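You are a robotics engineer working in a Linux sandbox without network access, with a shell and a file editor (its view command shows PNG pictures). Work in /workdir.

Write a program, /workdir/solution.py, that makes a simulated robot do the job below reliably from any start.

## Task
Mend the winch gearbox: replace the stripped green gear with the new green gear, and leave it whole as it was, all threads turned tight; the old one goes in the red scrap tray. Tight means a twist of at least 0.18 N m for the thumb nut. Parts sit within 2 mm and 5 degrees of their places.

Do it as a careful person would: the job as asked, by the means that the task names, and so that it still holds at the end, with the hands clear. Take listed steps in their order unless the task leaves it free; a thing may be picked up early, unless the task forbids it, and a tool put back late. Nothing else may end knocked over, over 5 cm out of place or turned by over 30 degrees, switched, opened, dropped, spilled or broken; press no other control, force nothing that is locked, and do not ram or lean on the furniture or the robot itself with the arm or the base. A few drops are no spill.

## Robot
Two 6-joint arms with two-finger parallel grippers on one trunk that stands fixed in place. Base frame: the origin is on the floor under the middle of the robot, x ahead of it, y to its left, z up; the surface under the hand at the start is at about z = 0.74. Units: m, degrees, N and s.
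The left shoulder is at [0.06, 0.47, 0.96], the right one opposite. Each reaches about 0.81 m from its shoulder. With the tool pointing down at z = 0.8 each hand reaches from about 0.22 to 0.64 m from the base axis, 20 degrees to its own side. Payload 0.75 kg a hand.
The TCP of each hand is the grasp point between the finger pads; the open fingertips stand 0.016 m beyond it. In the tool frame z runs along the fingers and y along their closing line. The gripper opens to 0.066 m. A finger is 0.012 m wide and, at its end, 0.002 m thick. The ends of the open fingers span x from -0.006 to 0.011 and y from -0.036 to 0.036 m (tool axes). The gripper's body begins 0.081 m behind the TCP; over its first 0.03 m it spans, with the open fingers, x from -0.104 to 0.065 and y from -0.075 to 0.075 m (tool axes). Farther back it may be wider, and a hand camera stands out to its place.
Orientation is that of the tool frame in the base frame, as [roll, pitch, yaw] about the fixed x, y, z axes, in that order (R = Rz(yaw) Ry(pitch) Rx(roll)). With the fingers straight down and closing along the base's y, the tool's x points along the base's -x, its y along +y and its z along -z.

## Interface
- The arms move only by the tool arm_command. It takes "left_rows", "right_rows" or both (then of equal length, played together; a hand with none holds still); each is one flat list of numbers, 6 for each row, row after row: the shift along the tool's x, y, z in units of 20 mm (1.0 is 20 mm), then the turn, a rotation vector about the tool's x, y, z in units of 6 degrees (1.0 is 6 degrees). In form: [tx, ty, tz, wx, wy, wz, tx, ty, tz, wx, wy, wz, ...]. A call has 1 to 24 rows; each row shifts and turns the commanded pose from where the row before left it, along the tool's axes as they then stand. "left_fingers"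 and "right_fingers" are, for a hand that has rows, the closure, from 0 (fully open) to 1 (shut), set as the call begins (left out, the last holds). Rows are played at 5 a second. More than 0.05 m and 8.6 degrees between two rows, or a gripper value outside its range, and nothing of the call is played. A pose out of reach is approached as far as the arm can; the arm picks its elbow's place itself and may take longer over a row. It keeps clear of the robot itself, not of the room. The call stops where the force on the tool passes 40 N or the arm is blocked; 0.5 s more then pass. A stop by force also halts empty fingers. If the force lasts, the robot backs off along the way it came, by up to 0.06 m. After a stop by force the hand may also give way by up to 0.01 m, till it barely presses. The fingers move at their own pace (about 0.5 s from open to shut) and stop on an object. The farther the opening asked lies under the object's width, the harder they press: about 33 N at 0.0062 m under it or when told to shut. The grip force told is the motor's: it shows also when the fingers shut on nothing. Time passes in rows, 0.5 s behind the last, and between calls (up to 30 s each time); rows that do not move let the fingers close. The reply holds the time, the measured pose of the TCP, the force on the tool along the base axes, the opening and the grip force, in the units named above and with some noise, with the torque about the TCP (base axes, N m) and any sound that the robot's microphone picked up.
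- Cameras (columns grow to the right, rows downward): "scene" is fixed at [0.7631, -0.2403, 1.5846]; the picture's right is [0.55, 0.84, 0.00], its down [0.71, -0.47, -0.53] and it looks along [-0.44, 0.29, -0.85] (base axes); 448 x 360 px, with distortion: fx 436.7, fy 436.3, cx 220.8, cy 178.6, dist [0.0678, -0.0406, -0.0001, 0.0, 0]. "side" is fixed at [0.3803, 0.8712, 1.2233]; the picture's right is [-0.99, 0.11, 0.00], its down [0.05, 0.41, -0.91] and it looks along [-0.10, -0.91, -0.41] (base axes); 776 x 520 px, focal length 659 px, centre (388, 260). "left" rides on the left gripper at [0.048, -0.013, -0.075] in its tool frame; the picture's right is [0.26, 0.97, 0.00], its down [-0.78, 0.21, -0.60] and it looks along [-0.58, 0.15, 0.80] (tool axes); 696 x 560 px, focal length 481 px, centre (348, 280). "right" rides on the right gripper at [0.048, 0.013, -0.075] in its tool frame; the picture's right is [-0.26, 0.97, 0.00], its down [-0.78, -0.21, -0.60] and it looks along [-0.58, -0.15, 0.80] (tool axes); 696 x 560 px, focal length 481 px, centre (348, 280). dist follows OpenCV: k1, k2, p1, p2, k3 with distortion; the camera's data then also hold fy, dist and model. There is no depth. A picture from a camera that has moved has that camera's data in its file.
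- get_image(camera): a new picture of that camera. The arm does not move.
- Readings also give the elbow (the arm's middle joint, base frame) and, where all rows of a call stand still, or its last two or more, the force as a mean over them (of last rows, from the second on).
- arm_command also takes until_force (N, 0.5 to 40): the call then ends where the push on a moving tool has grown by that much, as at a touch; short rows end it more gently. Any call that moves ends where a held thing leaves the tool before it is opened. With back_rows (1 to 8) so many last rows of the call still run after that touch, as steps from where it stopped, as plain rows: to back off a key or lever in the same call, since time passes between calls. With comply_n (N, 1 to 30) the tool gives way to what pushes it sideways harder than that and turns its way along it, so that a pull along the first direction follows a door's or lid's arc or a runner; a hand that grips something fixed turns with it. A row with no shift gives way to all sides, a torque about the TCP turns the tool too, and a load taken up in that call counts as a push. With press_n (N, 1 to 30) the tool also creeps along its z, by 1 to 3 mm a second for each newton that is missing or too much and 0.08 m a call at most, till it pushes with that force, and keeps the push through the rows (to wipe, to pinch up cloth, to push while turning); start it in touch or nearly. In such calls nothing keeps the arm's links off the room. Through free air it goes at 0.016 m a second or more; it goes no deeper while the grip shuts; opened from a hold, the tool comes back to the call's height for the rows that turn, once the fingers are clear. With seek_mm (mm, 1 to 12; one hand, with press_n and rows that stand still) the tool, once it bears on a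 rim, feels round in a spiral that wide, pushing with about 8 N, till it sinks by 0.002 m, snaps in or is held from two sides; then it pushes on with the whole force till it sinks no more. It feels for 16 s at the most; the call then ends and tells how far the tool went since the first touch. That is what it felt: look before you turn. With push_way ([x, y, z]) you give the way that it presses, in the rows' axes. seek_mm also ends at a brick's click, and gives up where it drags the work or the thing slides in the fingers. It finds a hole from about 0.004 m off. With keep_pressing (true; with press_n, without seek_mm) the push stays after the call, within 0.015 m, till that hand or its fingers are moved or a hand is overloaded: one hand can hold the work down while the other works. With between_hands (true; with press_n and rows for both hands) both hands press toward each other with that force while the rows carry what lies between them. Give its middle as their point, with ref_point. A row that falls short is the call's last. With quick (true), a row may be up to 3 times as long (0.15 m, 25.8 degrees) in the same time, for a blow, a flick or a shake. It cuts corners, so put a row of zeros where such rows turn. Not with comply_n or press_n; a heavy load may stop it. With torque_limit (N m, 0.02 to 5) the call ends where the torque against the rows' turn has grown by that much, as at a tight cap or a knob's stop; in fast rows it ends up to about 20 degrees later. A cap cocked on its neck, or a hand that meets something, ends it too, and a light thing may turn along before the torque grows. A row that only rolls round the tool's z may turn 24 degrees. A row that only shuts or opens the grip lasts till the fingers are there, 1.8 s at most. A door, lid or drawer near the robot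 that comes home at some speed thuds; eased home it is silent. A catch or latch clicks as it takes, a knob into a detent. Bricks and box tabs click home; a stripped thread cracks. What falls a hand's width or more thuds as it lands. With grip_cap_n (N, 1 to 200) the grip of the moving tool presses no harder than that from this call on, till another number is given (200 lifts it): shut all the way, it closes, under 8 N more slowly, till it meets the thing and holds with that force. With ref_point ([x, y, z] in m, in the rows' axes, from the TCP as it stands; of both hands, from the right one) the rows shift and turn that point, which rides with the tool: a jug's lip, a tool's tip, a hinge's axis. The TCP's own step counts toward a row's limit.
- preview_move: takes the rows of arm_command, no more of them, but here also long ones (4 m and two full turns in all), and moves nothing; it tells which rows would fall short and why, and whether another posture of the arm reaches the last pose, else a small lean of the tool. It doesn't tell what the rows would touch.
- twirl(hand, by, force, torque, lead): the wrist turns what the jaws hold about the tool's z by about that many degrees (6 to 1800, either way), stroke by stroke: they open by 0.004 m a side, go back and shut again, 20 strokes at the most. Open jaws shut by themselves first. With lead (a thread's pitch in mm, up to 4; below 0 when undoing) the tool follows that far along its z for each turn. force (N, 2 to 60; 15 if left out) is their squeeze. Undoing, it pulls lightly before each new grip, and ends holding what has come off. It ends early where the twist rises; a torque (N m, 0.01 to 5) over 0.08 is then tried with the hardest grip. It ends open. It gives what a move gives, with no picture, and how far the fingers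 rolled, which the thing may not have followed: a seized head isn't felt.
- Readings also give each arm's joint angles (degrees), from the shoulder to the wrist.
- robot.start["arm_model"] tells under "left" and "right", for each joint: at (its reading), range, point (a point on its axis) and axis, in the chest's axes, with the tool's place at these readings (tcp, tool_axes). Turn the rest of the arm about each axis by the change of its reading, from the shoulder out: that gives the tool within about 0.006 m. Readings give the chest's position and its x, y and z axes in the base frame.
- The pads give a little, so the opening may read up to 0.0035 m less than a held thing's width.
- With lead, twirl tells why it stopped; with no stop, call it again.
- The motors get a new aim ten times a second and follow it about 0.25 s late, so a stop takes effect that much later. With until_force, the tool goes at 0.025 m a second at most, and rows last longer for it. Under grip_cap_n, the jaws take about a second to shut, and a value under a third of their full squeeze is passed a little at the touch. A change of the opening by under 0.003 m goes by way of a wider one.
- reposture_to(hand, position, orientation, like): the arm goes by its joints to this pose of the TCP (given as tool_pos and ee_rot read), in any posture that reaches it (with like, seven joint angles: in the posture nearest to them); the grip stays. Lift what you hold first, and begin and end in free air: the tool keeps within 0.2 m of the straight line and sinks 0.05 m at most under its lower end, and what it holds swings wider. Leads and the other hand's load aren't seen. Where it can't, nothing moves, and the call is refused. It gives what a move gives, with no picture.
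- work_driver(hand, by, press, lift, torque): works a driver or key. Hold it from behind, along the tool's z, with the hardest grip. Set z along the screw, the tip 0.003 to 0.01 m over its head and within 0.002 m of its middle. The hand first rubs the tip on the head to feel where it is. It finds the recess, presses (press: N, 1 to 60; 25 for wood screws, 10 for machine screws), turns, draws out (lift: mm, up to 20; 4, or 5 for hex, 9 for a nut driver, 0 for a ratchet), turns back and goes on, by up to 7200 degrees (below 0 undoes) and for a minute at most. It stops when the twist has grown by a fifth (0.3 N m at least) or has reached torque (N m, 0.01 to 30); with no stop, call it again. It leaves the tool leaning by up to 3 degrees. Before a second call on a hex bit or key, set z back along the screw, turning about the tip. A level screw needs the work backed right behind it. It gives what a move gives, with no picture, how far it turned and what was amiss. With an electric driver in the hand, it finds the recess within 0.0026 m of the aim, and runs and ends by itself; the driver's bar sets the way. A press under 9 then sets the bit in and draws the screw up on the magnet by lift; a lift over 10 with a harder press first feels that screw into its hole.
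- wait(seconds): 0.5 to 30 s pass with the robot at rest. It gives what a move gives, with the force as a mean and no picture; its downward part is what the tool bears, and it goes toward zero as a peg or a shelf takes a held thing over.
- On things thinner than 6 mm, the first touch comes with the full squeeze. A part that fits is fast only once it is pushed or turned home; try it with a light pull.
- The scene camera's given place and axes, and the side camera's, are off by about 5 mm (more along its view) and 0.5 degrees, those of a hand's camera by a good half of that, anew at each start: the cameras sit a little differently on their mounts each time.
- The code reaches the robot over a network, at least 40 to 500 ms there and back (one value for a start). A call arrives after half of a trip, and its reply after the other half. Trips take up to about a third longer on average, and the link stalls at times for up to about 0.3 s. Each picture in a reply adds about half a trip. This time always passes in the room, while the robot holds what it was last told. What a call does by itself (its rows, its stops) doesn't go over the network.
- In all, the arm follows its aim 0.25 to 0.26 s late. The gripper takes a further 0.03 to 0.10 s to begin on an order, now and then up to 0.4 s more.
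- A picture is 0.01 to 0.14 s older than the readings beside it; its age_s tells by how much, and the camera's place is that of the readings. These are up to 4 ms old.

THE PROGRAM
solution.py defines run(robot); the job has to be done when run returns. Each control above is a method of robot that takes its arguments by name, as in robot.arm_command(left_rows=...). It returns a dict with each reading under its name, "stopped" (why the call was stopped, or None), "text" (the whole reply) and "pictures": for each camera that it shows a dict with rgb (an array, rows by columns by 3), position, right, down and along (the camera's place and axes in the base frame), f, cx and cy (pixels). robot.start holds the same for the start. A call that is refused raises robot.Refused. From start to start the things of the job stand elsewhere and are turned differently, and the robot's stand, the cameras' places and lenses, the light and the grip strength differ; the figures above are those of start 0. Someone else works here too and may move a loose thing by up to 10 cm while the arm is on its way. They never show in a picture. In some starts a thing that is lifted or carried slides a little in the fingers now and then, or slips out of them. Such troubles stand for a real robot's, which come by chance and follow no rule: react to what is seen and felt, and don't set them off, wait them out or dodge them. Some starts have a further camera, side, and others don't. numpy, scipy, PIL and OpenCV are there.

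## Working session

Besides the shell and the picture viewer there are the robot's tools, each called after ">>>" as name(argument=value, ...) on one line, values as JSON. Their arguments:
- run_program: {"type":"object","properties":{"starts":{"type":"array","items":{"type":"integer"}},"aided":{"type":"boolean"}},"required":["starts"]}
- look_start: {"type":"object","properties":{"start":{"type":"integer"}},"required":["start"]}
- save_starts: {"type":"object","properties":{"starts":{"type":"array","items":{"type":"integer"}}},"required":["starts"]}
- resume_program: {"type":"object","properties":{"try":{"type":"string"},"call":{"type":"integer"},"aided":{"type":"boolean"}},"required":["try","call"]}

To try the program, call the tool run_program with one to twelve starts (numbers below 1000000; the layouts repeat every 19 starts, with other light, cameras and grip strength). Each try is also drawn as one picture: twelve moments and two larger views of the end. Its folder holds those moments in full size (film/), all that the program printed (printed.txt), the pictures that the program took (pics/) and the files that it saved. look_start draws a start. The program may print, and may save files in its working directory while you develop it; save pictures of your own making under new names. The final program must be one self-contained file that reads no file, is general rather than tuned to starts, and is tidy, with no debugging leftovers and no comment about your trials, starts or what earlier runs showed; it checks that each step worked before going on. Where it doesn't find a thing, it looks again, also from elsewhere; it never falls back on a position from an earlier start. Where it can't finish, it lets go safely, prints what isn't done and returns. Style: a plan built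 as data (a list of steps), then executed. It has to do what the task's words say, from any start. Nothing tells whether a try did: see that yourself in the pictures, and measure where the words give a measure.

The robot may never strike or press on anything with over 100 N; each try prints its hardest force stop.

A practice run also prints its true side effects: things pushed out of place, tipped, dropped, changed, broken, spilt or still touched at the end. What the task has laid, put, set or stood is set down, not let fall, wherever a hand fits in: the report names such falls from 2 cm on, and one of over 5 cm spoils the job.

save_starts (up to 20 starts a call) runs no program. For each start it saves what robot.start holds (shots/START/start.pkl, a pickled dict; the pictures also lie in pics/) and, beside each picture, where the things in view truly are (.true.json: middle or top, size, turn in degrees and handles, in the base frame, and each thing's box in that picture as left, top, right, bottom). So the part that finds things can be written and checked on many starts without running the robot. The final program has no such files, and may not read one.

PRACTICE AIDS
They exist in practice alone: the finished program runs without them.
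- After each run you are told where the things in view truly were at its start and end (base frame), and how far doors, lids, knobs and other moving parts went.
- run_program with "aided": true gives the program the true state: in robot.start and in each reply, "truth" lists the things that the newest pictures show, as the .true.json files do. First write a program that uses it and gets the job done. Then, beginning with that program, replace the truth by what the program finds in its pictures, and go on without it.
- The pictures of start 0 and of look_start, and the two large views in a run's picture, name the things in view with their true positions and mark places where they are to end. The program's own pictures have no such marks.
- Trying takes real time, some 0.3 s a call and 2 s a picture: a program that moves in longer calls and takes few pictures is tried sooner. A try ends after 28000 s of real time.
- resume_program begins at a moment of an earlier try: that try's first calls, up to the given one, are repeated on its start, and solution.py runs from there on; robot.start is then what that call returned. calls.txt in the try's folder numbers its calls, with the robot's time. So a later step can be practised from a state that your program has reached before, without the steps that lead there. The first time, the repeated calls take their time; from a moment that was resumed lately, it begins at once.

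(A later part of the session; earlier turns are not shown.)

```bash
cd /workdir && cat src/30_vision.py src/35_find.py
```

```text
# ---------------------------------------------------------------- pictures

class View:
    """A picture with its camera's pose; free marks the pixels that the fingers do not cover."""
    HUES = {"red": (-22, 9), "orange": (10, 36), "green": (85, 168), "blue": (205, 245)}

    def __init__(self, picture):
        self.rgb = np.ascontiguousarray(picture["rgb"])
        self.height, self.width = self.rgb.shape[:2]
        self.focal = np.array([picture["f"], picture.get("fy", picture["f"])])
        self.middle = np.array([picture["cx"], picture["cy"]]) - 0.5
        self.dist = np.asarray(picture.get("dist", np.zeros(5)), float)
        axes = Rotation.from_matrix(np.c_[picture["right"], picture["down"], picture["along"]]).as_matrix()
        self.pose = frame(axes, 1000 * np.asarray(picture["position"]))
        self.smooth = cv2.GaussianBlur(self.rgb.astype(np.float32), (0, 0), 0.9)
        mix = np.array([[1 / 3, 1 / 3, 1 / 3], [1.2, -1.2, 0], [-0.5, -0.5, 1]], np.float32)
        self.tones = cv2.transform(np.log(self.smooth + 18), mix)
        self.slopes = [cv2.Sobel(self.tones, -1, 1 - k, k) / 8 for k in (0, 1)]
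        self.free = np.ones((self.height, self.width), np.uint8)
        self.field = None

    def pixels(self, points):
        """Pixels of points that are given in the camera's frame."""
        flat = points[..., :2] / np.maximum(points[..., 2:], 1.0)
        if self.dist.any():
            square = np.minimum((flat ** 2).sum(-1, keepdims=True), 1.0)
            flat = flat * (1 + square * (self.dist[0] + square * (self.dist[1] + square * self.dist[4])))
        return flat * self.focal + self.middle

    def on_plane(self, pixel, height):
        """The point at that height which the pixel shows."""
        way = self.pose[:3, :3] @ np.r_[(pixel - self.middle) / self.focal, 1]
        return self.pose[:3, 3] + way * (height - self.pose[2, 3]) / min(way[2], -0.05)

    def shows(self, pixels):
        cells = np.round(pixels).astype(int)
        inside = ((cells > 3) & (cells < (self.width - 4, self.height - 4))).all(-1)
        inside[inside] = self.free[cells[inside][:, 1], cells[inside][:, 0]] > 0
        return inside

    def cover(self, points):
        """Marks the hull of these points of the camera's frame as not free."""
        hull = cv2.convexHull(np.clip(self.pixels(points), -4000, 4000).astype(np.int32))
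        cv2.fillConvexPoly(self.free, hull, 0)

    def mask_fingers(self, tool_in_camera, opening, margin=4):
        for side in (-1, 1):
            tip, root = finger_corners(side, opening)
            self.cover(apply(tool_in_camera, np.vstack([tip, root, root + 0.45 * (root - tip)])))
            knuckle = [(x, side * (opening / 2 + y), z) for x, z in ((-24, -35), (26, -37), (-24, -62), (29, -62))
                       for y in (-3, 45)]
            self.cover(apply(tool_in_camera, knuckle))
        self.free = cv2.erode(self.free, np.ones((2 * margin + 1,) * 2, np.uint8))

    def colour(self, name):
        """The pixels of that colour."""
        hue, saturation, value = cv2.split(cv2.cvtColor(self.smooth / 255, cv2.COLOR_RGB2HSV))
        low, high = self.HUES[name]
        least = 0.28 if name == "green" else 0.45
        return ((hue - low) % 360 < high - low) & (saturation > least) & (value > 0.09) & (self.free > 0)

    def dark(self):
        """The pixels that are much darker than the table."""
        grey = self.smooth.mean(2)
        laid, seen = self.from_above(grey, np.arange(300.0, 520, 8), np.arange(-400.0, 400, 8), TABLE)
        return grey < 0.62 * np.percentile(laid[seen] if seen.any() else grey, 60)

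    def from_above(self, image, xs, ys, height):
        """The image laid out on a level grid (rows along x), and which cells the picture shows."""
        grid = np.stack(np.broadcast_arrays(xs[:, None], ys[None], height), -1)
        points = apply(inv(self.pose), grid)
        pixels = self.pixels(points)
        seen = self.shows(pixels) & (points[..., 2] > 20)
        return cv2.remap(image.astype(np.float32), pixels.astype(np.float32), None, cv2.INTER_LINEAR), seen

    def edge_strength(self, pixels, normals):
        """The slope across the wanted direction at rows of pixels, and how much it is an edge of that direction."""
        along_x, along_y = (cv2.remap(s, pixels.astype(np.float32), None, cv2.INTER_LINEAR) for s in self.slopes)
        a, b = normals[:, None, None, 0], normals[:, None, None, 1]
        across = np.linalg.norm(along_x * a + along_y * b, axis=2)
        aside = np.linalg.norm(along_x * b - along_y * a, axis=2)
        return across, across ** 2 / (across ** 2 + 3 * aside ** 2 + 1e-9) * across / (across + 0.03)

    def find_edges(self, pixels, normals, reach):
        """How far along each normal the likeliest edge lies, and how clear it is."""
        step = 0.5 if reach < 2.4 else 1.0
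        offsets = np.arange(-max(3, int(2.5 * reach)), max(3, int(2.5 * reach)) + 0.01, step)
        slope, clear = self.edge_strength(pixels[:, None] + offsets[:, None] * normals[:, None], normals)
        clear[:, [0, -1]] = 0
        clear[:, 1:-1] *= (slope[:, 1:-1] >= slope[:, :-2]) & (slope[:, 1:-1] > slope[:, 2:])
        best = np.clip((clear * np.exp(-0.5 * (offsets / reach) ** 2)).argmax(1), 1, len(offsets) - 2)
        row = np.arange(len(pixels))
        before, at, after = slope[row, best - 1], slope[row, best], slope[row, best + 1]
        fine = np.clip(0.5 * (before - after) / np.minimum(before - 2 * at + after, -1e-9), -1, 1)
        return offsets[best] + step * fine, clear[row, best]

    def best_shift(self, pixels, normals, reach):
        """The shift of at most reach pixels that lays these edges best on the picture's, and its score."""
        if self.field is None:
            small = cv2.GaussianBlur(self.tones, (0, 0), 1.4)[::2, ::2]
            gx, gy = (cv2.Sobel(small, -1, 1 - k, k) / 8 for k in (0, 1))
            xx, yy, xy = (gx * gx).sum(2), (gy * gy).sum(2), (gx * gy).sum(2)
            self.field = np.dstack([xx - yy, 2 * xy]) * (self.free[::2, ::2] / (xx + yy + 0.035 ** 2))[..., None]
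        cells, half = np.round(pixels / 2).astype(int), int(reach / 2) + 1
        low, high = cells.min(0) - 2, cells.max(0) + 3
        stencil = np.zeros((high[1] - low[1], high[0] - low[0], 2), np.float32)
        np.add.at(stencil, (cells[:, 1] - low[1], cells[:, 0] - low[0]),
                  np.c_[normals[:, 0] ** 2 - normals[:, 1] ** 2, 2 * normals[:, 0] * normals[:, 1]])
        move = np.array([[1.0, 0, half - low[0]], [0, 1.0, half - low[1]]])
        window = cv2.warpAffine(self.field.astype(np.float32), move, tuple(int(n) for n in high - low + 2 * half))
        match = cv2.matchTemplate(window, cv2.GaussianBlur(stencil, (0, 0), 0.8), cv2.TM_CCORR) / len(pixels)
        _, score, _, corner = cv2.minMaxLoc(match)
        return 2.0 * (np.array(corner) - half), score


class Fit:
    """Lays the edges of parts on a picture by one rigid motion.

    group and others are lists of (part, pose in the camera's frame); the others only hide things.
    doubt is the covariance of the motion about pivot, in the camera's frame.
    """

    def __init__(self, view, group, others, pivot, doubt):
        self.view, self.group, self.others, self.pivot, self.doubt = view, group, others, pivot, doubt
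        self.motion, self.score, self.count, self.information = np.eye(4), 0.0, 0, np.zeros((6, 6))

    def hidden(self, points, motion, skip=None):
        hit = np.zeros(len(points), bool)
        for part, pose in [(part, motion @ pose) for part, pose in self.group] + self.others:
            back = inv(pose)
            local = apply(back, points)
            for solid in part.solids:
                if solid is not skip:
                    hit |= solid.hides(local, back[:3, 3])
        return hit

    def in_view(self, rows, pose, motion, skip=None):
        """Points, tangents and weights of these edge rows, and which of them can be seen."""
        points = apply(pose, rows[:, :3])
        seen = (rows[:, 9] > 0) & (points[:, 2] > 20) & self.view.shows(self.view.pixels(points))
        lifted = points[seen] + 0.25 * rows[seen, 3:6] @ pose[:3, :3].T - 0.1 * unit(points[seen])
        seen[seen] = ~self.hidden(lifted, motion, skip)
        return np.c_[points, rows[:, 6:9] @ pose[:3, :3].T, rows[:, 9]], seen

    def samples(self, motion, teeth=True):
        found = []
        for part, pose in self.group:
            pose = motion @ pose
            rows = np.vstack([s.edges(inv(pose)[:3, 3]) for s in part.solids if teeth or not s.teeth])
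            rows, seen = self.in_view(rows, pose, motion)
            found.append(rows[seen])
        return np.vstack(found)

    def project(self, samples, motion=np.eye(4)):
        points = apply(motion, samples[:, :3])
        pixels = self.view.pixels(points)
        along = unit(self.view.pixels(points + 0.1 * samples[:, 3:6] @ motion[:3, :3].T) - pixels)
        return points, pixels, np.c_[along[:, 1], -along[:, 0]]

    def sensitivity(self, points, directions):
        """Pixels moved along the directions for each unit of twist."""
        depth = points[:, 2:]
        shift = self.view.focal[0] * np.c_[directions, -(directions * points[:, :2] / depth).sum(1)] / depth
        return np.c_[shift, np.cross(points - self.pivot, shift)]

    def guesses(self, teeth):
        """The best few motions of a coarse search over the doubt."""
        samples = self.samples(self.motion, teeth)
        if len(samples) < 15:
            return []
        root = np.linalg.cholesky(self.doubt)
        flow = np.stack([self.sensitivity(samples[:, :3], np.tile(way, (len(samples), 1))) @ root for way in np.eye(2)])
        mean = flow.mean(1)
        slide = np.linalg.pinv(mean)
        rest = (flow @ (np.eye(6) - slide @ mean)).reshape(-1, 6) / np.sqrt(len(samples))
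        _, sizes, modes = np.linalg.svd(rest, full_matrices=False)
        steps = [min(int(2.2 * size / 3.5 + 0.4), most) for size, most in zip(sizes, (4, 3, 1))]
        reach = min(3 * np.linalg.norm(mean, 2) + 3, 130)
        found = []
        for place in itertools.product(*[np.linspace(-2, 2, 2 * n + 1) if n else [0] for n in steps]):
            six = np.array(place) @ modes[:3]
            _, pixels, normals = self.project(samples, twist(root @ six, self.pivot))
            shift, score = self.view.best_shift(pixels, normals, reach)
            six = six + slide @ shift
            found.append((score * np.exp(-0.01 * six @ six), twist(root @ six, self.pivot) @ self.motion))
        return [motion for _, motion in sorted(found, key=lambda item: -item[0])[:3]]

    def refine(self, motion, reaches=(3, 2.2, 1.6, 1.3, 1, 1), teeth=True):
        """Gives the score, the motion, the number of edge points and their information matrix."""
        prior = np.linalg.inv(self.doubt)
        for turn, reach in enumerate(reaches):
            if turn % 3 == 0:
                samples, base = self.samples(motion, teeth), inv(motion)
                if len(samples) < 15:
                    return 0.0, motion, 0, np.zeros((6, 6))
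            points, pixels, normals = self.project(samples, motion @ base)
            offsets, clear = self.view.find_edges(pixels, normals, 1.3 * reach)
            slopes, so_far, step = self.sensitivity(points, normals), untwist(motion, self.pivot), np.zeros(6)
            for _ in range(4):
                weights = clear ** 2 * samples[:, 6] / (1 + ((offsets - slopes @ step) / (0.8 * reach)) ** 2) ** 2
                information = (slopes.T * weights) @ slopes
                step = np.linalg.solve(information + prior, (slopes.T * weights) @ offsets - prior @ so_far)
            motion = twist(step, self.pivot) @ motion
        score = np.average(clear * np.exp(-0.5 * offsets ** 2), weights=samples[:, 6])
        return score, motion, len(samples), information

    def turn_teeth(self, motion):
        """Sets the phase of each toothed solid of the group to what the picture shows."""
        for part, pose in self.group:
            pose = motion @ pose
            for solid in (solid for solid in part.solids if solid.teeth):
                phases, rows, trial = solid.phase + np.arange(-6, 6) * 30 / solid.teeth, [], copy.copy(solid)
                for phase in phases:
                    trial.set_phase(phase)
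                    rows.append(trial.edges(inv(pose)[:3, 3])[:len(trial.points)])
                samples, seen = self.in_view(np.vstack(rows), pose, motion, solid)
                if seen.sum() < 14 * len(phases):
                    continue
                _, pixels, normals = self.project(samples[seen])
                offsets, clear = self.view.find_edges(pixels, normals, 1.5)
                scores = np.zeros(len(seen))
                scores[seen] = clear * np.exp(-0.5 * (offsets / 1.5) ** 2)
                scores = scores.reshape(len(phases), -1).sum(1) / (seen.reshape(len(phases), -1).sum(1) + 5)
                best = scores.argmax()
                before, at, after = scores[best - 1], scores[best], scores[(best + 1) % len(phases)]
                solid.set_phase(phases[best] + 0.5 * (before - after) / min(before - 2 * at + after, -1e-9)
                                * 30 / solid.teeth)

    def run(self, search=True, teeth=True):
        """Fits the group; with teeth false, the coarse search does not rely on the gears' phases."""
        starts = [self.motion] + (self.guesses(teeth) if search else [])
        tried = [self.refine(motion, teeth=teeth) for motion in starts]
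        prior = np.linalg.inv(self.doubt)
        sixes = [untwist(result[1], self.pivot) for result in tried]
        best = np.argmax([result[0] * np.exp(-0.004 * six @ prior @ six) for result, six in zip(tried, sixes)])
        self.turn_teeth(tried[best][1])
        self.score, self.motion, self.count, self.information = self.refine(tried[best][1], (2, 1.5, 1.2, 1, 1))
        return self


def fit_fingers(view, tool_in_camera, opening):
    """The twist of the tool in its own frame that lays the fingers' outlines on the picture, with its information."""
    rows = []
    for side in (-1, 1):
        tip, root = finger_corners(side, opening)
        for a, b, out, shares in ((tip[0], tip[1], UP, np.linspace(0.15, 0.85, 12)),
                                  (tip[0], root[0], -X, np.linspace(0.04, 0.75, 24)),
                                  (tip[2], root[2], side * Y, np.linspace(0.04, 0.75, 24))):
            rows += [np.r_[a + share * (b - a), unit(b - a), out] for share in shares]
    rows, grey = np.array(rows), view.smooth.mean(2)
    prior, six = np.linalg.inv(spread(3.0, 0.3)), np.zeros(6)

    def pixels_at(motion, offset=0.0):
        return view.pixels(apply(tool_in_camera @ twist(motion, np.zeros(3)), rows[:, :3] + offset))

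    for reach in (45, 32, 22, 14, 8, 5, 4):
        pixels = pixels_at(six)
        along = unit(pixels_at(six, 0.1 * rows[:, 3:6]) - pixels)
        normals = np.c_[along[:, 1], -along[:, 0]]
        normals *= np.sign(((pixels_at(six, 0.1 * rows[:, 6:]) - pixels) * normals).sum(1))[:, None]
        offsets = np.arange(-reach, reach + 0.1, 0.5)
        path = (pixels[:, None] + offsets[:, None] * normals[:, None]).astype(np.float32)
        level = cv2.remap(grey, path, None, cv2.INTER_LINEAR, borderMode=cv2.BORDER_REPLICATE)
        rise = 2 * np.gradient(level, axis=1)
        peaks = (rise >= np.roll(rise, 1, 1)) & (rise > np.roll(rise, -1, 1))
        merit = peaks * rise / (np.maximum.accumulate(level, 1) + 10) * np.exp(-0.5 * (offsets / reach) ** 2)
        best, row = np.clip(merit.argmax(1), 1, len(offsets) - 2), np.arange(len(rows))
        before, at, after = rise[row, best - 1], rise[row, best], rise[row, best + 1]
        found = offsets[best] + np.clip(0.25 * (before - after) / np.minimum(before - 2 * at + after, -1e-9), -0.5, 0.5)
        slopes = np.array([((pixels_at(six + 1e-4 * way) - pixels) * normals).sum(1) / 1e-4 for way in np.eye(6)]).T
        step = np.zeros(6)
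        for scale in (1.0, 0.5, 0.25, 0.2):
            weights = (at > 2.5) * view.shows(pixels) / (1 + ((found - slopes @ step) / (scale * reach)) ** 2) ** 2
            information = (slopes.T * weights) @ slopes / 4
            step = np.linalg.solve(information + prior, (slopes.T * weights) @ found / 4 - prior @ six)
        six = six + step
    return six, information, weights.mean()



# ---------------------------------------------------------------- finding things anywhere in a picture

GRID_X, GRID_Y = np.arange(180.0, 700, 4), np.arange(-700.0, 700, 4)


def ring(x, radius, height, count=8):
    return [np.array([x, 0, height]) + radius * heading(angle) for angle in np.arange(count) * 360 / count]


def blobs(view, colour, height):
    """The patches of a colour on the table as (middle, area in mm2), the largest first."""
    laid, seen = view.from_above(view.colour(colour), GRID_X, GRID_Y, height)
    mask = cv2.morphologyEx(((laid > 0.4) & seen).astype(np.uint8), cv2.MORPH_CLOSE, np.ones((3, 3), np.uint8))
    _, _, sizes, middles = cv2.connectedComponentsWithStats(mask)
    found = [(np.array([GRID_X[0] + 4 * row, GRID_Y[0] + 4 * column, height]), 16.0 * size[4])
             for size, (column, row) in zip(sizes[1:], middles[1:])]
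    return sorted(found, key=lambda blob: -blob[1])


def best_place(view, probes, anchors, reach, yaws):
    """The upright pose near an anchor that suits the probes best, and its score.

    A probe is (image, points, weight): the image is read where the points fall, and is neutral where they are unseen.
    """
    def scores(places, yaws):
        total = np.zeros((len(yaws), len(places)))
        back = inv(view.pose)
        for image, points, weight in probes:
            turned = np.array([apply(upright((0, 0, 0), yaw), points) for yaw in yaws])
            pixels = view.pixels(apply(back, turned[:, None] + places[None, :, None]))
            cells = np.clip(np.round(pixels).astype(int), 0, (view.width - 1, view.height - 1))
            total += weight * np.where(view.shows(pixels), image[cells[..., 1], cells[..., 0]], 0.3).mean(2)
        return total

    best = (-np.inf, None)
    for anchor in anchors:
        place, around, span = np.r_[anchor[:2], TABLE], np.array(yaws, float), reach
        for turns in (np.arange(-6, 6.1, 1.5), np.arange(-2, 2.1, 0.5), None):
            steps = np.linspace(-span, span, 9)
            places = place + np.array([(x, y, 0) for x in steps for y in steps])
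            total = scores(places, around)
            row, column = np.unravel_index(total.argmax(), total.shape)
            place, yaw, span = places[column], around[row], span / 3
            around = None if turns is None else yaw + turns
        best = max(best, (total.max(), upright(place, yaw)), key=lambda item: item[0])
    return best


def find_gearbox(view, parts):
    """The gearbox's pose by its coloured gears on the dark case, or None."""
    def soft(mask):
        return cv2.GaussianBlur(mask.astype(np.float32), (0, 0), 1.2)

    gears = [("orange", -18, 42)] + [(part.colour, part.seat[0], part.seat[2] + 8) for part in parts
                                     if part.mounted and part.colour]
    probes = [(soft(view.colour(colour)), ring(x + 18, 21, height) + ring(x + 18, 12, height), 2 / len(gears))
              for colour, x, height in gears]
    dark = soft(view.dark())
    inside = [(x + 18, y, 30) for x in (-108, -90, -70, 90, 108) for y in (-33, -24, 24, 33)]
    outside = [(x + 18, y, 15) for x in (-105, -70, 0, 70, 105) for y in (-54, 54)]
    outside += [(x + 18, y, 15) for x in (-130, 130) for y in (-30, 0, 30)]
    probes += [(dark, inside, 1.0), (dark, outside, -0.7)]
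    anchors = [middle for middle, area in blobs(view, "orange", TABLE + 48) if 150 < area < 6000][:6]
    score, pose = best_place(view, probes, anchors, 24, range(0, 360, 9))
    say("find gearbox", score)
    return pose @ frame(at=18 * X) if score > 1.0 else None


def find_tray(view):
    """The red scrap tray's pose, or None."""
    red = cv2.GaussianBlur(view.colour("red").astype(np.float32), (0, 0), 1.5)

    def square(half, height):
        return [apply(upright((0, 0, 0), yaw), (half, along, height))
                for yaw in range(0, 360, 90) for along in (-42, -21, 0, 21, 42)]

    probes = [(red, square(55, 29) + square(52, 3) + square(30, 4), 1.0), (red, square(68, 15) + square(76, 15), -1.0)]
    anchors = [middle for middle, area in blobs(view, "red", TABLE + 15) if area > 3000][:3]
    score, pose = best_place(view, probes, anchors, 54, range(0, 90, 9))
    say("find tray", score)
    return pose if score > 0.3 else None
```

```bash
cd /workdir && cat src/40_arm.py src/50_bench.py
```

```text
# ---------------------------------------------------------------- arms

TIPS = np.array([0.0, 0.0, 16.0])


class Arm:
    """One arm: its calibrated kinematics, and moves that allow for the joints' friction."""
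    JOINTS = [0, 1, 3, 4, 5, 6]
    SOFT = np.array([0.36, 0.36, 0.41, 1.5, 0.8, 4.5]) * DEG      # give for each N m
    REACH = 597.0                                                 # from shoulder to wrist, the elbow still bent
    # Calibration: joint offsets, base shift, sag of shoulder and elbow, twist of the camera's mount.
    PRIOR = np.r_[np.array([1.5, 1.0, 1.0, 3.0, 2.0, 3.0]) * DEG, 4, 4, 4, 0.6 * DEG, 0.6 * DEG,
                  3, 3, 3, np.full(3, 0.3 * DEG)]

    def __init__(self, robot, name, values):
        self.robot, self.name, self.values = robot, name, values
        start = robot.start
        model = start["arm_model"][name]
        chest = np.round(1000 * np.asarray(start["chest position"]))
        self.home = np.array(model["at"])[self.JOINTS] * DEG
        self.limits = np.array(model["range"])[self.JOINTS] * DEG
        self.points = 1000 * np.array(model["point"])[self.JOINTS] + chest
        self.axes = unit(np.array(model["axis"])[self.JOINTS])
        self.home_tool = frame(Rotation.from_matrix(np.array(model["tool_axes"]).T).as_matrix(),
                               1000 * np.array(model["tcp"]) + chest)
        self.shoulder = self.points[1]
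        self.side = np.sign(self.shoulder[1])
        self.spin = np.sign(self.axes[5] @ self.home_tool[:3, 2])
        self.mount = inv(self.home_tool) @ View(start["pictures"][name]).pose
        self.nudge = np.zeros(3)
        self.holding = None
        # How far a joint's command must lead it before it moves backward and forward.
        self.band = np.array([[-0.15, -1.05, -0.25, -0.09, -0.14, -0.13], [0.15, 0.5, 0.28, 0.09, 0.1, 0.13]]) * DEG
        self.take(start)
        self.lead = self.felt_lead()

    # ---- kinematics

    def chain(self, angles):
        """The tool's pose for these angles, with a point on each joint's axis and that axis."""
        motion, points, axes = np.eye(4), [], []
        for point, axis, turn in zip(self.points, self.axes, angles - self.home):
            points.append(apply(motion, point))
            axes.append(motion[:3, :3] @ axis)
            motion = motion @ twist(np.r_[0, 0, 0, axis * turn], point)
        return motion @ self.home_tool, np.array(points), np.array(axes)

    def jacobian(self, angles, at=None):
        pose, points, axes = self.chain(angles)
        return np.vstack([np.cross(axes, (pose[:3, 3] if at is None else at) - points).T, axes.T])

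    def loads(self, angles):
        """How far the whole arm's and the forearm's weight hang out, against their usual share."""
        upper, fore = np.sin(angles[1] + 0.2), np.sin(angles[1] + angles[2])
        return np.array([0.6 * upper + 0.4 * fore, fore]) - (0.8, 1.0)

    def true_angles(self, angles):
        return angles + self.values[:6] + np.r_[0, self.values[9:11] * self.loads(angles), 0, 0, 0]

    def tool_at(self, angles):
        return shifted(self.chain(self.true_angles(angles))[0], self.values[6:9] + self.nudge)

    def tool(self):
        """Where the tool truly is."""
        return self.tool_at(self.angles)

    def slopes_at(self, angles, point):
        """The twist about a point for each radian of the joints."""
        return self.jacobian(self.true_angles(angles), point - self.values[6:9])

    def camera_in_tool(self):
        return twist(self.values[11:], np.zeros(3)) @ self.mount

    def camera(self):
        return self.tool() @ self.camera_in_tool()

    def camera_slopes(self, pivot):
        """The camera's twist about pivot for each unit of the calibration values."""
        tool, joints = self.tool(), self.slopes_at(self.angles, pivot)
        mount = lever(pivot - tool[:3, 3]) @ np.kron(np.eye(2), tool[:3, :3])
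        return np.c_[joints, np.eye(6)[:, :3], joints[:, 1:3] * self.loads(self.angles), mount]

    def solve(self, pose, seed=None):
        """The joint readings at which the tool truly has that pose, or None."""
        angles = (self.seed_for(pose) if seed is None else seed).copy()
        for _ in range(60):
            now = self.tool_at(angles)
            error = untwist(pose @ inv(now), now[:3, 3])
            if np.abs(error * (1, 1, 1, 200, 200, 200)).max() < 0.01:
                inside = (angles > self.limits[:, 0] + 2 * DEG).all() and (angles < self.limits[:, 1] - 2 * DEG).all()
                return angles if inside else None
            step = np.linalg.lstsq(self.jacobian(self.true_angles(angles)), error, rcond=None)[0]
            angles += step * min(1, 0.25 / np.abs(step).max())
            angles[2] = max(angles[2], 16 * DEG)
        return None

    def seed_for(self, pose):
        outward = self.outward(pose[:3, 3] - 200 * pose[:3, 2])
        roll = wrap(azimuth(np.cross(pose[:3, 1], UP)) - outward)
        return np.array([-self.side * outward, 25, 80, 0, 70, self.side * roll]) * DEG

    def stretch(self, pose):
        """The distance from the shoulder to the wrist with the tool at that pose."""
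        return np.linalg.norm(pose[:3, 3] - 200 * pose[:3, 2] - self.shoulder - self.values[6:9])

    def outward(self, point):
        return azimuth(point - self.shoulder)

    def distance(self, point):
        return np.linalg.norm((point - self.shoulder)[:2])

    # ---- readings and pictures

    def take(self, reply):
        """Reads a reply; the rounded joint angles are refined by the tool's pose."""
        read = {key[len(self.name) + 1:]: value for key, value in reply.items() if key.startswith(self.name + "_")}
        pose = frame(Rotation.from_euler("xyz", read["ee_rot"], degrees=True).as_matrix(),
                     1000 * np.array(read["tool_pos"]))
        angles = np.array(read["joint angles"])[self.JOINTS] * DEG
        now, weights = self.chain(angles)[0], 1 / np.repeat([0.1, 0.04 * DEG], 3)
        rows = np.vstack([self.jacobian(angles) * weights[:, None], np.eye(6) / (0.035 * DEG)])
        error = np.r_[untwist(pose @ inv(now), now[:3, 3]) * weights, np.zeros(6)]
        self.angles = angles + np.linalg.lstsq(rows, error, rcond=None)[0]
        self.opening, self.squeeze = 1000 * read["width"], read["finger_force"]
        self.force, self.torque = np.array(read["force"]), np.array(read["ft_torque"])
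        self.stopped = reply.get("stopped")

    def felt_lead(self):
        """How far each joint's command lies ahead of the joint, judged by the motors' torque."""
        _, points, axes = self.chain(self.angles)
        return -self.SOFT * (np.cross(axes, points[4] - points) @ self.force / 1000 + axes @ self.torque)

    def picture(self):
        """A new picture from this hand."""
        return self.place_view(View(self.robot.get_image(camera=self.name)["pictures"][self.name]))

    def place_view(self, view):
        """Gives the view the camera's calibrated pose and masks the fingers."""
        view.pose = self.camera()
        view.free[:] = 1
        view.mask_fingers(inv(self.camera_in_tool()), self.opening)
        return view

    # ---- moves

    def send(self, rows, command, opening=None, **options):
        """Plays rows that end at this joint command; tells whether all were played."""
        if opening is not None:
            options[self.name + "_fingers"] = float(np.clip(1 - opening / 66, 0, 1))
        for first in range(0, len(rows), 24):
            flat = [float(value) for row in rows[first:first + 24] for value in row / (20, 20, 20, *[6 * DEG] * 3)]
            self.take(self.robot.arm_command(**{self.name + "_rows": flat}, **options))
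            if self.stopped:
                self.lead = self.felt_lead()
                return False
        self.lead = command - self.angles
        self.lead += (self.felt_lead() - self.lead) * (0.05, 0.15, 0.1, 0.1, 0.1, 0.3)
        return True

    def play(self, commands, **options):
        """Sends joint commands as rows."""
        poses = [self.chain(command)[0] for command in [self.angles + self.lead] + commands]
        rows = []
        for a, b in zip(poses, poses[1:]):
            whole = untwist(inv(a) @ b, np.zeros(3))
            pieces = int(max(np.linalg.norm(whole[:3]) / 48, np.linalg.norm(whole[3:]) / DEG / 8.4)) + 1
            rows += [np.r_[rot(-whole[3:] * piece / pieces) @ whole[:3], whole[3:]] / pieces for piece in range(pieces)]
        return self.send(rows, commands[-1], **options)

    def follow(self, path, rest=0, push=None, **options):
        """Takes the joints through these angles, leading each by its friction; push is a force that the hand adds."""
        commands, lead, last = [], np.clip(self.lead, *self.band), self.angles
        extra = 0 if push is None else self.SOFT * (push @ self.jacobian(path[-1])[:3]) / 1000
        for angles in path:
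            step = angles - last
            way = np.sign(step) * (np.abs(step) > 0.012 * DEG)
            wanted = np.where(way, np.where(way > 0, self.band[1], self.band[0]), lead)
            if not commands and np.abs(wanted - self.lead).max() > 0.4 * DEG and push is None:
                commands.append(last + wanted)
            commands.append(angles + wanted + extra)
            lead, last = wanted, angles
        done = self.play(commands + commands[-1:] * rest, **options)
        if done and push is None and len(path) > 2:
            steady = np.flatnonzero((path[-1] - path[-3]) * way > 0.8 * DEG)
            sides = (way[steady] > 0).astype(int)
            self.band[sides, steady] += 0.25 * np.clip(self.lead[steady] - self.band[sides, steady], -0.4 * DEG, 0.4 * DEG)
        return done

    def path_to(self, poses, pace, swing=7.0):
        """Joint angles along straight lines through these poses, at up to pace mm and swing degrees a row."""
        path, angles, start = [], self.angles, self.tool()
        for pose in poses:
            end = self.solve(pose)
            if end is None:
                raise Trouble(f"the {self.name} hand cannot reach {np.round(pose[:3, 3])}")
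            whole = untwist(pose @ inv(start), start[:3, 3])
            turn = max(np.linalg.norm(whole[3:]), abs(end[5] - angles[5])) / DEG
            rows = int(1.25 * max(np.linalg.norm(whole[:3]) / pace, turn / swing)) + 1
            shares = np.arange(1, rows + 1) / rows
            for share in 0.5 * shares + 0.25 * (1 - np.cos(np.pi * shares)):
                blend = angles + share * (end - angles)
                solved = self.solve(frame(self.tool_at(blend)[:3, :3], start[:3, 3] + share * whole[:3]), blend)
                path.append(blend if solved is None else solved)
            angles, start = end, pose
        return path

    def go(self, *poses, pace=None, rest=1, **options):
        """Moves through free air."""
        if not self.follow(self.path_to(poses, pace or (22 if self.holding else 36)), rest, **options):
            raise Trouble(f"the {self.name} hand was stopped: {self.stopped}")

    def miss(self, pose, point=TIPS):
        """How far a point of the tool is from where that pose would have it."""
        return apply(pose, point) - apply(self.tool(), point)

    def aim(self, pose, point=TIPS, within=0.8, height=1.5, turn=3.0, tries=4):
        """Corrects what a move left over: sideways and in yaw by the wrist, whose friction is small."""
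        for _ in range(tries):
            miss = np.r_[self.miss(pose, point), rotvec((pose @ inv(self.tool()))[:3, :3])[2]]
            high = abs(miss[2]) > height
            if np.linalg.norm(miss[:2]) < within and not high and abs(miss[3]) < turn * DEG:
                return
            slopes = self.slopes_at(self.angles, apply(self.tool(), point))[[0, 1, 2, 5]]
            rows, joints = ([0, 1, 2, 3], [2, 3, 4, 5]) if high else ([0, 1, 3], [3, 4, 5])
            step = np.zeros(6)
            step[joints] = np.linalg.solve(slopes[rows][:, joints], miss[rows])
            tilted = (self.tool_at(self.angles + step) @ inv(pose))[2, 2] < np.cos(1.2 * DEG)
            self.follow([self.solve(pose, self.angles) if tilted else self.angles + step], rest=1)

    def roll(self, by, speed=23.5, rest=0, **options):
        """Rolls the hand about its own axis; seen from above, more than 0 is clockwise."""
        count, axis = int(abs(by) / speed) + 1, np.eye(6)[5]
        rows = [axis * by * DEG / count] * count + [np.zeros(6)] * rest
        return self.send(rows, self.angles + self.lead + axis * self.spin * by * DEG, **options)

    def fingers(self, opening, **options):
        """Sets the opening and waits for the fingers."""
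        self.send([np.zeros(6)], self.angles + self.lead, opening, **options)

# ---------------------------------------------------------------- the bench: what is where

class Bench:
    """Knows where the arms and the parts are, and looks to keep that up to date.

    One Kalman filter holds both arms' calibration and the place (x, y, yaw) of the gearbox, which stands loose.
    """
    CARRY = TABLE + 112.0             # height of the lowest point of the hand and its load on the way
    SCATTER = spread(0.3, 0.14)       # what the calibration leaves unexplained

    def __init__(self, robot):
        self.robot = robot
        self.state = np.zeros(37)
        self.covariance = np.diag(np.r_[Arm.PRIOR, Arm.PRIOR, 0, 0, 0] ** 2)
        self.slots = {"left": slice(0, 17), "right": slice(17, 34)}
        self.arms = [Arm(robot, name, self.state[slot]) for name, slot in self.slots.items()]
        self.parts = make_parts()

    @property
    def box(self):
        return upright((*self.state[34:36], TABLE), self.state[36] / DEG)

    def doubt_box(self, shift, turn):
        self.covariance[34:, 34:] += np.diag([shift, shift, turn * DEG]) ** 2

    def update(self, mismatch, noise):
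        """Iterated Kalman update; mismatch() gives measured minus expected, and its slopes by the state."""
        before = self.state.copy()
        for _ in range(3):
            error, slopes = mismatch()
            gain = self.covariance @ slopes.T @ np.linalg.inv(slopes @ self.covariance @ slopes.T + noise)
            self.state[:] = before + gain @ (error + slopes @ (self.state - before))
        kept = np.eye(37) - gain @ slopes
        self.covariance = kept @ self.covariance @ kept.T + gain @ noise @ gain.T

    def learn_mount(self, arm, view):
        """Finds how the camera sits on the gripper from the fingers' outlines."""
        six, information, share = fit_fingers(view, inv(arm.mount), arm.opening)
        if share > 0.45:
            noise = np.linalg.inv(information + np.diag([0.01] * 3 + [100] * 3)) + spread(0.15, 0.05)
            self.update(lambda: (-six - arm.values[11:], np.eye(37)[self.slots[arm.name]][11:]), 3 * noise)

    def seat(self, part):
        return self.box @ frame(at=part.seat)

    def pose_of(self, part):
        if part.hand:
            return part.hand.tool() @ part.in_hand
        return self.seat(part) if part.mounted else part.pose

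    def in_camera(self, view, parts):
        return [(part, inv(view.pose) @ self.pose_of(part)) for part in parts if self.pose_of(part) is not None]

    def sight_slopes(self, arm, pivot):
        """The camera's twist against the gearbox for each unit of the state."""
        slopes = np.zeros((6, 37))
        slopes[:, self.slots[arm.name]] = arm.camera_slopes(pivot)
        slopes[:, 34:] = -lever(pivot - self.box[:3, 3])[:, [0, 1, 5]]
        return slopes

    def sight(self, arm, view, without=()):
        """Fits the gearbox in a hand's picture and updates the filter; tells whether it was seen well."""
        fixed = [part for part in self.parts.values() if part.mounted and not part.hand and part not in without]
        others = [part for part in self.parts.values() if part.hand is arm or part in without]
        along = np.clip(apply(inv(self.box), arm.tool()[:3, 3])[0], -100, 100)
        pivot, axes = apply(self.box, (along, 0, 80)), np.kron(np.eye(2), view.pose[:3, :3])
        slopes = self.sight_slopes(arm, pivot)
        doubt = axes.T @ (slopes @ self.covariance @ slopes.T + 4 * self.SCATTER) @ axes
        fit = Fit(view, self.in_camera(view, fixed), self.in_camera(view, others), apply(inv(view.pose), pivot), doubt)
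        fit.run()
        note("sight", view, fit, untwist(view.pose @ inv(fit.motion) @ inv(view.pose), pivot))
        if fit.score < 0.36 or fit.count < 120:
            return False
        seen = inv(self.box) @ view.pose @ inv(fit.motion)
        noise = np.linalg.inv(axes @ fit.information @ axes.T / 4 + 1e-6 * np.eye(6)) + self.SCATTER

        def mismatch():
            return untwist(self.box @ seen @ inv(arm.camera()), pivot), self.sight_slopes(arm, pivot)

        arm.nudge = np.zeros(3)
        self.update(mismatch, noise)
        arm.nudge = (self.SCATTER @ np.linalg.solve(noise, mismatch()[0]))[:3]
        arm.place_view(view)
        return True

    def measure(self, view, part, guess, shift, turn, teeth=True):
        """Fits one part near a guess of its pose; gives the pose and the fit."""
        pose = inv(view.pose) @ guess
        others = self.in_camera(view, [other for other in self.parts.values() if other is not part])
        pivot = apply(pose, UP * part.height / 2)
        fit = Fit(view, [(part, pose)], others, pivot, spread(shift, turn, pose[:3, :3])).run(teeth=teeth)
        found = view.pose @ fit.motion @ pose
        note("measure " + part.name, view, fit, untwist(found @ inv(guess), apply(guess, UP * part.height / 2)))
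        return found, fit

    # ---- getting about

    def park(self, arm):
        spot = arm.shoulder + (220, -arm.side * 110, 60)
        if np.linalg.norm(arm.tool()[:3, 3] - spot) > 30:
            self.travel(arm, frame(hand_down(0), spot), alone=False)

    def lowest(self, arm, pose):
        points = [apply(pose, TIPS)]
        if arm.holding:
            points += [apply(pose @ arm.holding.in_hand, solid.corners()) for solid in arm.holding.solids]
        return np.vstack(points)[:, 2].min()

    def travel(self, arm, pose, alone=True, **options):
        """Takes the hand to a pose: up, across and down."""
        if alone:
            for other in self.arms:
                if other is not arm:
                    self.park(other)
        now = arm.tool()
        way = []
        if np.linalg.norm((pose - now)[:2, 3]) > 12:
            way = [shifted(end, UP * (self.CARRY - self.lowest(arm, end))) for end in (now, pose)
                   if self.lowest(arm, end) < self.CARRY - 3]
        arm.go(*way, pose, **options)

    def within_reach(self, arm, at, facing, lean=0.0):
        """A pose with the fingers down at that point, leaning outward no more than it must."""
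        axis = np.cross(heading(arm.outward(at)), UP)
        for extra in range(0, 46, 2):
            pose = frame(rot(axis * extra * DEG) @ hand_down(facing, lean), at)
            if arm.stretch(pose) < arm.REACH - 8:
                return pose
        raise Trouble(f"{np.round(at)} is out of the {arm.name} hand's reach")

    def lookout(self, arm, point, distance, turn=0.0, lean=0.0):
        """A pose from which the camera sees that point just beyond the fingertips."""
        facing = arm.outward(point) + turn
        way = hand_down(facing, lean) @ unit(np.array([-0.54, 0.14 * arm.side, 0.83]))
        at = point - distance * way - hand_down(facing, lean) @ arm.mount[:3, 3]
        return self.within_reach(arm, at, facing, lean)

    def get_to_know(self, arm):
        """Calibrates an arm by looking at the gearbox from several sides."""
        for along, distance, turn, lean in ((0, 230, 0, 0), (-50, 190, 60, 12), (50, 190, -60, 12), (0, 170, 0, 0)):
            self.travel(arm, self.lookout(arm, apply(self.box, (along, 0, 70)), distance, turn, lean))
            view = arm.picture()
            self.learn_mount(arm, view)
            self.sight(arm, arm.place_view(view))
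```

```bash
cd /workdir && cat dev/build.sh dev/debug.py dev/common.py dev/proto.py dev/proto2.py dev/x9.py
```

```text
#!/bin/bash
# [R=run,call] build.sh experiment.py
cd /workdir; cat src/[1-9]*.py dev/debug.py "$@" > solution.py
if [ -n "$R" ]; then echo "_RESUME = ('${R%,*}', ${R#*,})" >> solution.py; fi
python3 -m py_compile solution.py && rm -rf __pycache__

import pickle as _pickle
_log = open("log.txt", "w")
_count = [0]
_events = []
np.set_printoptions(precision=2, suppress=True, linewidth=200)


def say(*words):
    print(*words, file=_log, flush=True)


def note(what, view=None, fit=None, six=None):
    _count[0] += 1
    name = "n%03d_%s" % (_count[0], what.replace(" ", "_"))
    if fit is not None:
        say(name, "score %.2f n %d" % (fit.score, fit.count), six[:3], six[3:] / DEG)
        im = (255 * (view.rgb[..., ::-1] / 255.) ** 0.75).astype(np.uint8)
        for p in view.pixels(fit.samples(fit.motion)[:, :3]):
            cv2.circle(im, tuple(np.round(p * 8).astype(int)), 5, (255, 0, 255), -1, cv2.LINE_AA, 3)
        cv2.imwrite(name + ".jpg", im)


_REPLAY = None


class _Spy:
    def __init__(self, robot):
        self._robot, self.start, self.Refused, self._n, self._old = robot, robot.start, getattr(robot, "Refused", Exception), 0, []
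        if _REPLAY:
            self._old = _pickle.load(open("/workdir/runs/%s/events.pkl" % _REPLAY[0], "rb"))[:_REPLAY[1] + 1]
            self.start = self._old[0][2]
        _events.append(("start", {}, dict(self.start)))

    def __getattr__(self, name):
        def call(**arguments):
            self._n += 1
            if self._n < len(self._old):
                assert self._old[self._n][0] == name, ("replay differs", self._n, name)
                reply = dict(self._old[self._n][2])
                reply["pictures"] = {c: dict(p, rgb=cv2.imdecode(p["rgb"], 1)) for c, p in reply.get("pictures", {}).items()}
            else:
                reply = getattr(self._robot, name)(**arguments)
            self.last = reply
            keep = dict(reply)
            keep["pictures"] = {c: dict(p, rgb=cv2.imencode(".jpg", p["rgb"], [1, 97, cv2.IMWRITE_JPEG_SAMPLING_FACTOR, cv2.IMWRITE_JPEG_SAMPLING_FACTOR_444])[1]) for c, p in (reply.get("pictures") or {}).items()}
            if self._n < len(self._old):
                keep = self._old[self._n][2]
            else:
                reply = dict(reply, pictures={c: dict(p, rgb=cv2.imdecode(p["rgb"], 1)) for c, p in keep["pictures"].items()}) if _LOSSY else reply
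            _events.append((name, arguments, keep))
            if reply.get("stopped") or name not in ("arm_command", "get_image"):
                extra = [l for l in reply.get("text", "").split("\n") if not l.startswith(("left", "right", "chest"))]
                say("  call", self._n, name, {k: v for k, v in arguments.items() if not k.endswith("rows")}, "->", reply.get("stopped"), extra)
            return reply
        return call


_LOSSY = True


def _save():
    _pickle.dump(_events, open("events.pkl", "wb"))


def _truth(robot):
    return [(t["name"], np.round(1000 * np.array(t["centre"])), t.get("yaw"), t.get("tilt")) for t in robot.last.get("truth", []) if "centre" in t]


def _plain(b):
    def flat(o, skip):
        return {k: copy.deepcopy(v) for k, v in vars(o).items() if k not in skip}
    return dict(bench=flat(b, ("robot", "arms", "parts", "slots")),
                arms=[dict(flat(a, ("robot", "values", "holding")), holding=a.holding and a.holding.name) for a in b.arms],
                parts={n: dict({k: v for k, v in flat(p, ("solids", "hand")).items() if k not in ("seat", "width", "bite", "radius", "height", "colour", "name")}, hand=p.hand and p.hand.name, phases=[s.phase for s in p.solids if s.teeth]) for n, p in b.parts.items()})


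def _restore(b, data):
    for k, v in data["bench"].items():
        if k == "state":
            b.state[:] = v
        else:
            setattr(b, k, v)
    arms = {a.name: a for a in b.arms}
    for a, d in zip(b.arms, data["arms"]):
        vars(a).update(d)
        a.holding = b.parts.get(d["holding"])
    for n, d in data["parts"].items():
        p = b.parts[n]
        vars(p).update({k: v for k, v in d.items() if k != "phases"})
        p.hand = arms.get(d["hand"])
        for s, phase in zip([s for s in p.solids if s.teeth], d["phases"]):
            s.set_phase(phase)


_RESUME = None


def checkpoint(b, tag=""):
    n = b.robot._n
    _pickle.dump((_plain(b), b.robot.start), open("ck%03d.pkl" % n, "wb"))
    say("CHECKPOINT", n, tag)


def resume(robot, make):
    data, start = _pickle.load(open("/workdir/runs/%s/ck%03d.pkl" % _RESUME, "rb"))
    robot.start, robot._n = start, _RESUME[1]
    b = make(robot)
    _restore(b, data)
    return b

def run(robot):
    robot = _Spy(robot)
    try:
        go(robot)
    except Exception:
        import traceback; say(traceback.format_exc())
    _save()

def state(arm, tag):
    t = arm.tool()
    say(tag, "call", arm.robot._n, "tips", apply(t, TIPS), "ax", t[:2, 2] / DEG, "open %.1f sq %.1f" % (arm.opening, arm.squeeze), "F", arm.force, "T", arm.torque, "roll %.1f" % (arm.angles[5] / DEG), "lead", arm.lead / DEG)

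def begin(robot):
    b = Bench(robot)
    c = {t["name"]: t for t in robot.start["truth"]}["gearbox case"]
    b.state[34:] = (1000 * c["centre"][0], 1000 * c["centre"][1], c["yaw"] * DEG)
    b.doubt_box(0.3, 0.3)
    for a in b.arms:
        b.learn_mount(a, View(robot.start["pictures"][a.name]))
    return b

def tr(robot, *words):
    say("    truth", "; ".join("%s %d %d %d y%d t%d" % (n[:6], *c, y, t or 0) for n, c, y, t in _truth(robot) if any(w in n for w in words)))

def grasp_pose(b, arm, part, pose, facing):
    top = apply(pose, UP * part.height)
    return frame(hand_down(facing), top + UP * (16 - part.bite))

def lift(b, arm, part, by):
    part.in_hand = inv(arm.tool()) @ b.pose_of(part); part.hand = arm; arm.holding = part; part.mounted = False
    arm.go(shifted(arm.tool(), UP * by), pace=4); state(arm, "lifted")
    v = arm.picture(); b.doubt_box(1, 0.5); b.sight(arm, v)
    pose, fit = b.measure(v, part, b.pose_of(part), 1.5, 2.5)
    part.in_hand = inv(arm.tool()) @ pose
    say("in hand", part.in_hand[:3, 3], part.in_hand[:3, 2] / DEG); tr(b.robot, "nut", "case", "bar", "green", "drum")

def set_down(b, arm, part, at, facing):
    tool = frame(hand_down(facing), (0, 0, 0))
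    want = levelled(tool @ part.in_hand); want[:3, 3] = (*at, TABLE)
    goal = want @ inv(part.in_hand)
    b.travel(arm, shifted(goal, UP * 15)); arm.go(shifted(goal, -UP * 1), pace=4); say("miss", arm.miss(goal)); state(arm, "down")
    part.pose = levelled(b.pose_of(part)); part.pose[2, 3] = TABLE; part.hand = arm.holding = None
    arm.fingers(part.width + 14); arm.go(shifted(arm.tool(), UP * 30))
    v = arm.picture(); pose, fit = b.measure(v, part, part.pose, 1.5, 1.5); say("lies", pose[:3, 3], tilt(pose)); tr(b.robot, "nut", "case", "bar", "green", "drum")

def unscrew(b, arm, nut):
    def grasp(rise):
        pose = shifted(b.seat(nut), UP * rise)
        return grasp_pose(b, arm, nut, pose, arm.outward(pose[:3, 3]) - 155)
    b.travel(arm, shifted(grasp(0), UP * 30), opening=40)
    b.sight(arm, arm.picture())
    arm.go(grasp(0), pace=12)
    for k in range(7):
        arm.aim(grasp(1.07 * k), within=1.2, height=2); arm.fingers(0); arm.roll(-310); state(arm, "turned")
        if k < 6: arm.fingers(38); arm.roll(310)
    nut.mounted = False; nut.pose = shifted(b.seat(nut), UP * 6.5)
    lift(b, arm, nut, 20)

def pick(b, arm, part, facing, by):
    g = lambda: grasp_pose(b, arm, part, b.pose_of(part), facing)
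    b.travel(arm, shifted(g(), UP * 45), opening=66); b.doubt_box(1, 0.5); b.sight(arm, arm.picture())
    arm.go(shifted(g(), UP * 20), opening=part.width + 14)
    arm.go(g(), pace=10); arm.aim(g()); say("miss", arm.miss(g())); arm.picture(); arm.fingers(0); state(arm, "shut")
    lift(b, arm, part, by)

def views(b, arm):
    for along, distance, turn, lean in ((40, 150, 0, 0), (40, 140, -60, 25), (60, 140, -90, 30), (-20, 140, -50, 30)):
        b.travel(arm, b.lookout(arm, apply(b.box, (along, 0, 70)), distance, turn, lean), opening=66); b.sight(arm, arm.picture())


def rel(b, arm, part):
    p = inv(b.box) @ b.pose_of(part)
    return "rel %s tilt %s yaw %.1f" % (p[:3, 3] - part.seat, p[:2, 2] / DEG, azimuth(p[:3, 0]))

def hover(b, arm, part, height, off=(0, 0), yaw=None):
    now = inv(b.box) @ b.pose_of(part)
    return b.box @ upright(part.seat * (1, 1, 0) + (*off, height), azimuth(now[:3, 0]) if yaw is None else yaw) @ inv(part.in_hand)

def down_way(arm):
    t = arm.tool(); q = arm.solve(shifted(t, -UP * 10), arm.angles)
    a, c = arm.chain(arm.angles)[0], arm.chain(q)[0]
    return [float(v) for v in unit(a[:3, :3].T @ (c[:3, 3] - a[:3, 3]))]

def remeasure(b, arm, part):
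    v = arm.picture(); b.doubt_box(1.5, 0.7); b.sight(arm, v)
    pose, fit = b.measure(v, part, b.pose_of(part), 1.0, 2)
    part.in_hand = inv(arm.tool()) @ pose
    say("   in hand", part.in_hand[:3, 3], part.in_hand[:3, 2] / DEG, "box", b.state[34:36], b.state[36] / DEG, rel(b, arm, part))


def press(arm, rows, force, **options):
    t0 = max([e[2]["clock"] for e in _events if "clock" in e[2]])
    flat = [float(v) for r in rows for v in (0, 0, 0, 0, 0, r / 6)]
    arm.take(arm.robot.arm_command(**{arm.name + "_rows": flat}, press_n=force, push_way=down_way(arm), **options)); arm.lead = arm.felt_lead()
    say("   pressed %.1f s" % (arm.robot.last["clock"] - t0), [l for l in arm.robot.last["text"].split("\n") if not l.startswith(("left", "right", "chest", "clock", "stop"))])

def true_place(b, part, word, near):
    c = sorted([(np.linalg.norm(c[:2] - near[:2]), tuple(c), y) for n, c, y, t in _truth(b.robot) if word in n])[0]
    if c[0] > 6: say("MOVED", part.name, c); part.pose = shifted(part.pose, (*(np.array(c[1])[:2] - part.pose[:2, 3]), 0))

def fetch(b, arm, part, word, facing):
    for _ in range(2):
        b.travel(arm, shifted(grasp_pose(b, arm, part, part.pose, facing), UP * 30), opening=part.width + 18)
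        v = arm.picture(); true_place(b, part, word, part.pose[:3, 3])
    part.pose, fit = b.measure(v, part, part.pose, 3, 1)
    goal = grasp_pose(b, arm, part, levelled(part.pose), facing); arm.go(goal, pace=10); arm.aim(goal); arm.fingers(0); state(arm, "shut")
    part.in_hand = inv(arm.tool()) @ part.pose; part.hand = arm; arm.holding = part

def release(b, arm, part):
    part.hand = arm.holding = None; part.mounted = True
    arm.fingers(part.width + 14); arm.go(shifted(arm.tool(), UP * 35), pace=10)
    b.doubt_box(1, 0.5); b.sight(arm, arm.picture()); tr(b.robot, "case", "stripp", "drum", "bar", "nut", "orange")

def sink(b, arm, part, by, pace=2.5, target=None):
    now = b.pose_of(part)
    goal = now.copy() if target is None else target.copy()
    goal[2, 3] = now[2, 3] - by
    arm.go(goal @ inv(part.in_hand), pace=pace)

def nut_hover(b, arm, nut, height, facing, off=(0, 0)):
    at = apply(b.box, nut.seat * (1, 1, 0) + (*off, height))
    want = levelled(frame(hand_down(facing)) @ nut.in_hand); want[:3, 3] = at
    return want @ inv(nut.in_hand)


def go(robot):
    b = resume(robot, Bench); P = b.parts; L, R = b.arms; yaw = b.state[36] / DEG
    nut = P["motor-end nut"]; arm = L
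    nut.hand = arm.holding = None
    def grasp(rise):
        pose = shifted(b.seat(nut), UP * rise)
        return grasp_pose(b, arm, nut, pose, arm.outward(pose[:3, 3]) + 155)
    rise = 6.0
    for k in range(7):
        arm.fingers(38); arm.roll(-310)
        nut.mounted = False; nut.pose = shifted(b.seat(nut), UP * rise)
        v = arm.picture(); b.doubt_box(1, 0.5); b.sight(arm, v); pose, fit = b.measure(v, nut, shifted(b.seat(nut), UP * rise), (0.3, 0.3, 1.5), 0.3)
        say("stroke", k, "rise", rise, "seen", (pose - b.seat(nut))[:3, 3]); tr(robot, "nut", "case")
        arm.aim(grasp(rise), within=1.2, height=2); arm.fingers(0); state(arm, "shut")
        if rise > 1.8:
            arm.roll(310); state(arm, "turned"); rise -= 1.076
            continue
        if k == 4: checkpoint(b, "near seat")
        done = 0
        while done < 310:
            t = -arm.torque[2] if done else 0
            step = 20 if abs(t) < 0.08 else 3
            arm.roll(step); done += step; rise -= 1.25 * step / 360
            say("  %d roll %.1f Tz %.2f z %.2f open %.1f lead %.2f" % (done, arm.angles[5] / DEG, arm.torque[2], arm.tool()[2, 3], arm.opening, arm.lead[5] / DEG), [l for l in robot.last["text"].split("\n") if "sound" in l or "hear" in l])
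            if abs(arm.torque[2]) > 0.08 and done % 15 < 3: arm.picture(); tr(robot, "nut", "case")
            if abs(arm.torque[2]) > 0.08: n = globals()["_N"] = globals().get("_N", 0) + 1
            if globals().get("_N", 0) > 30: return
```

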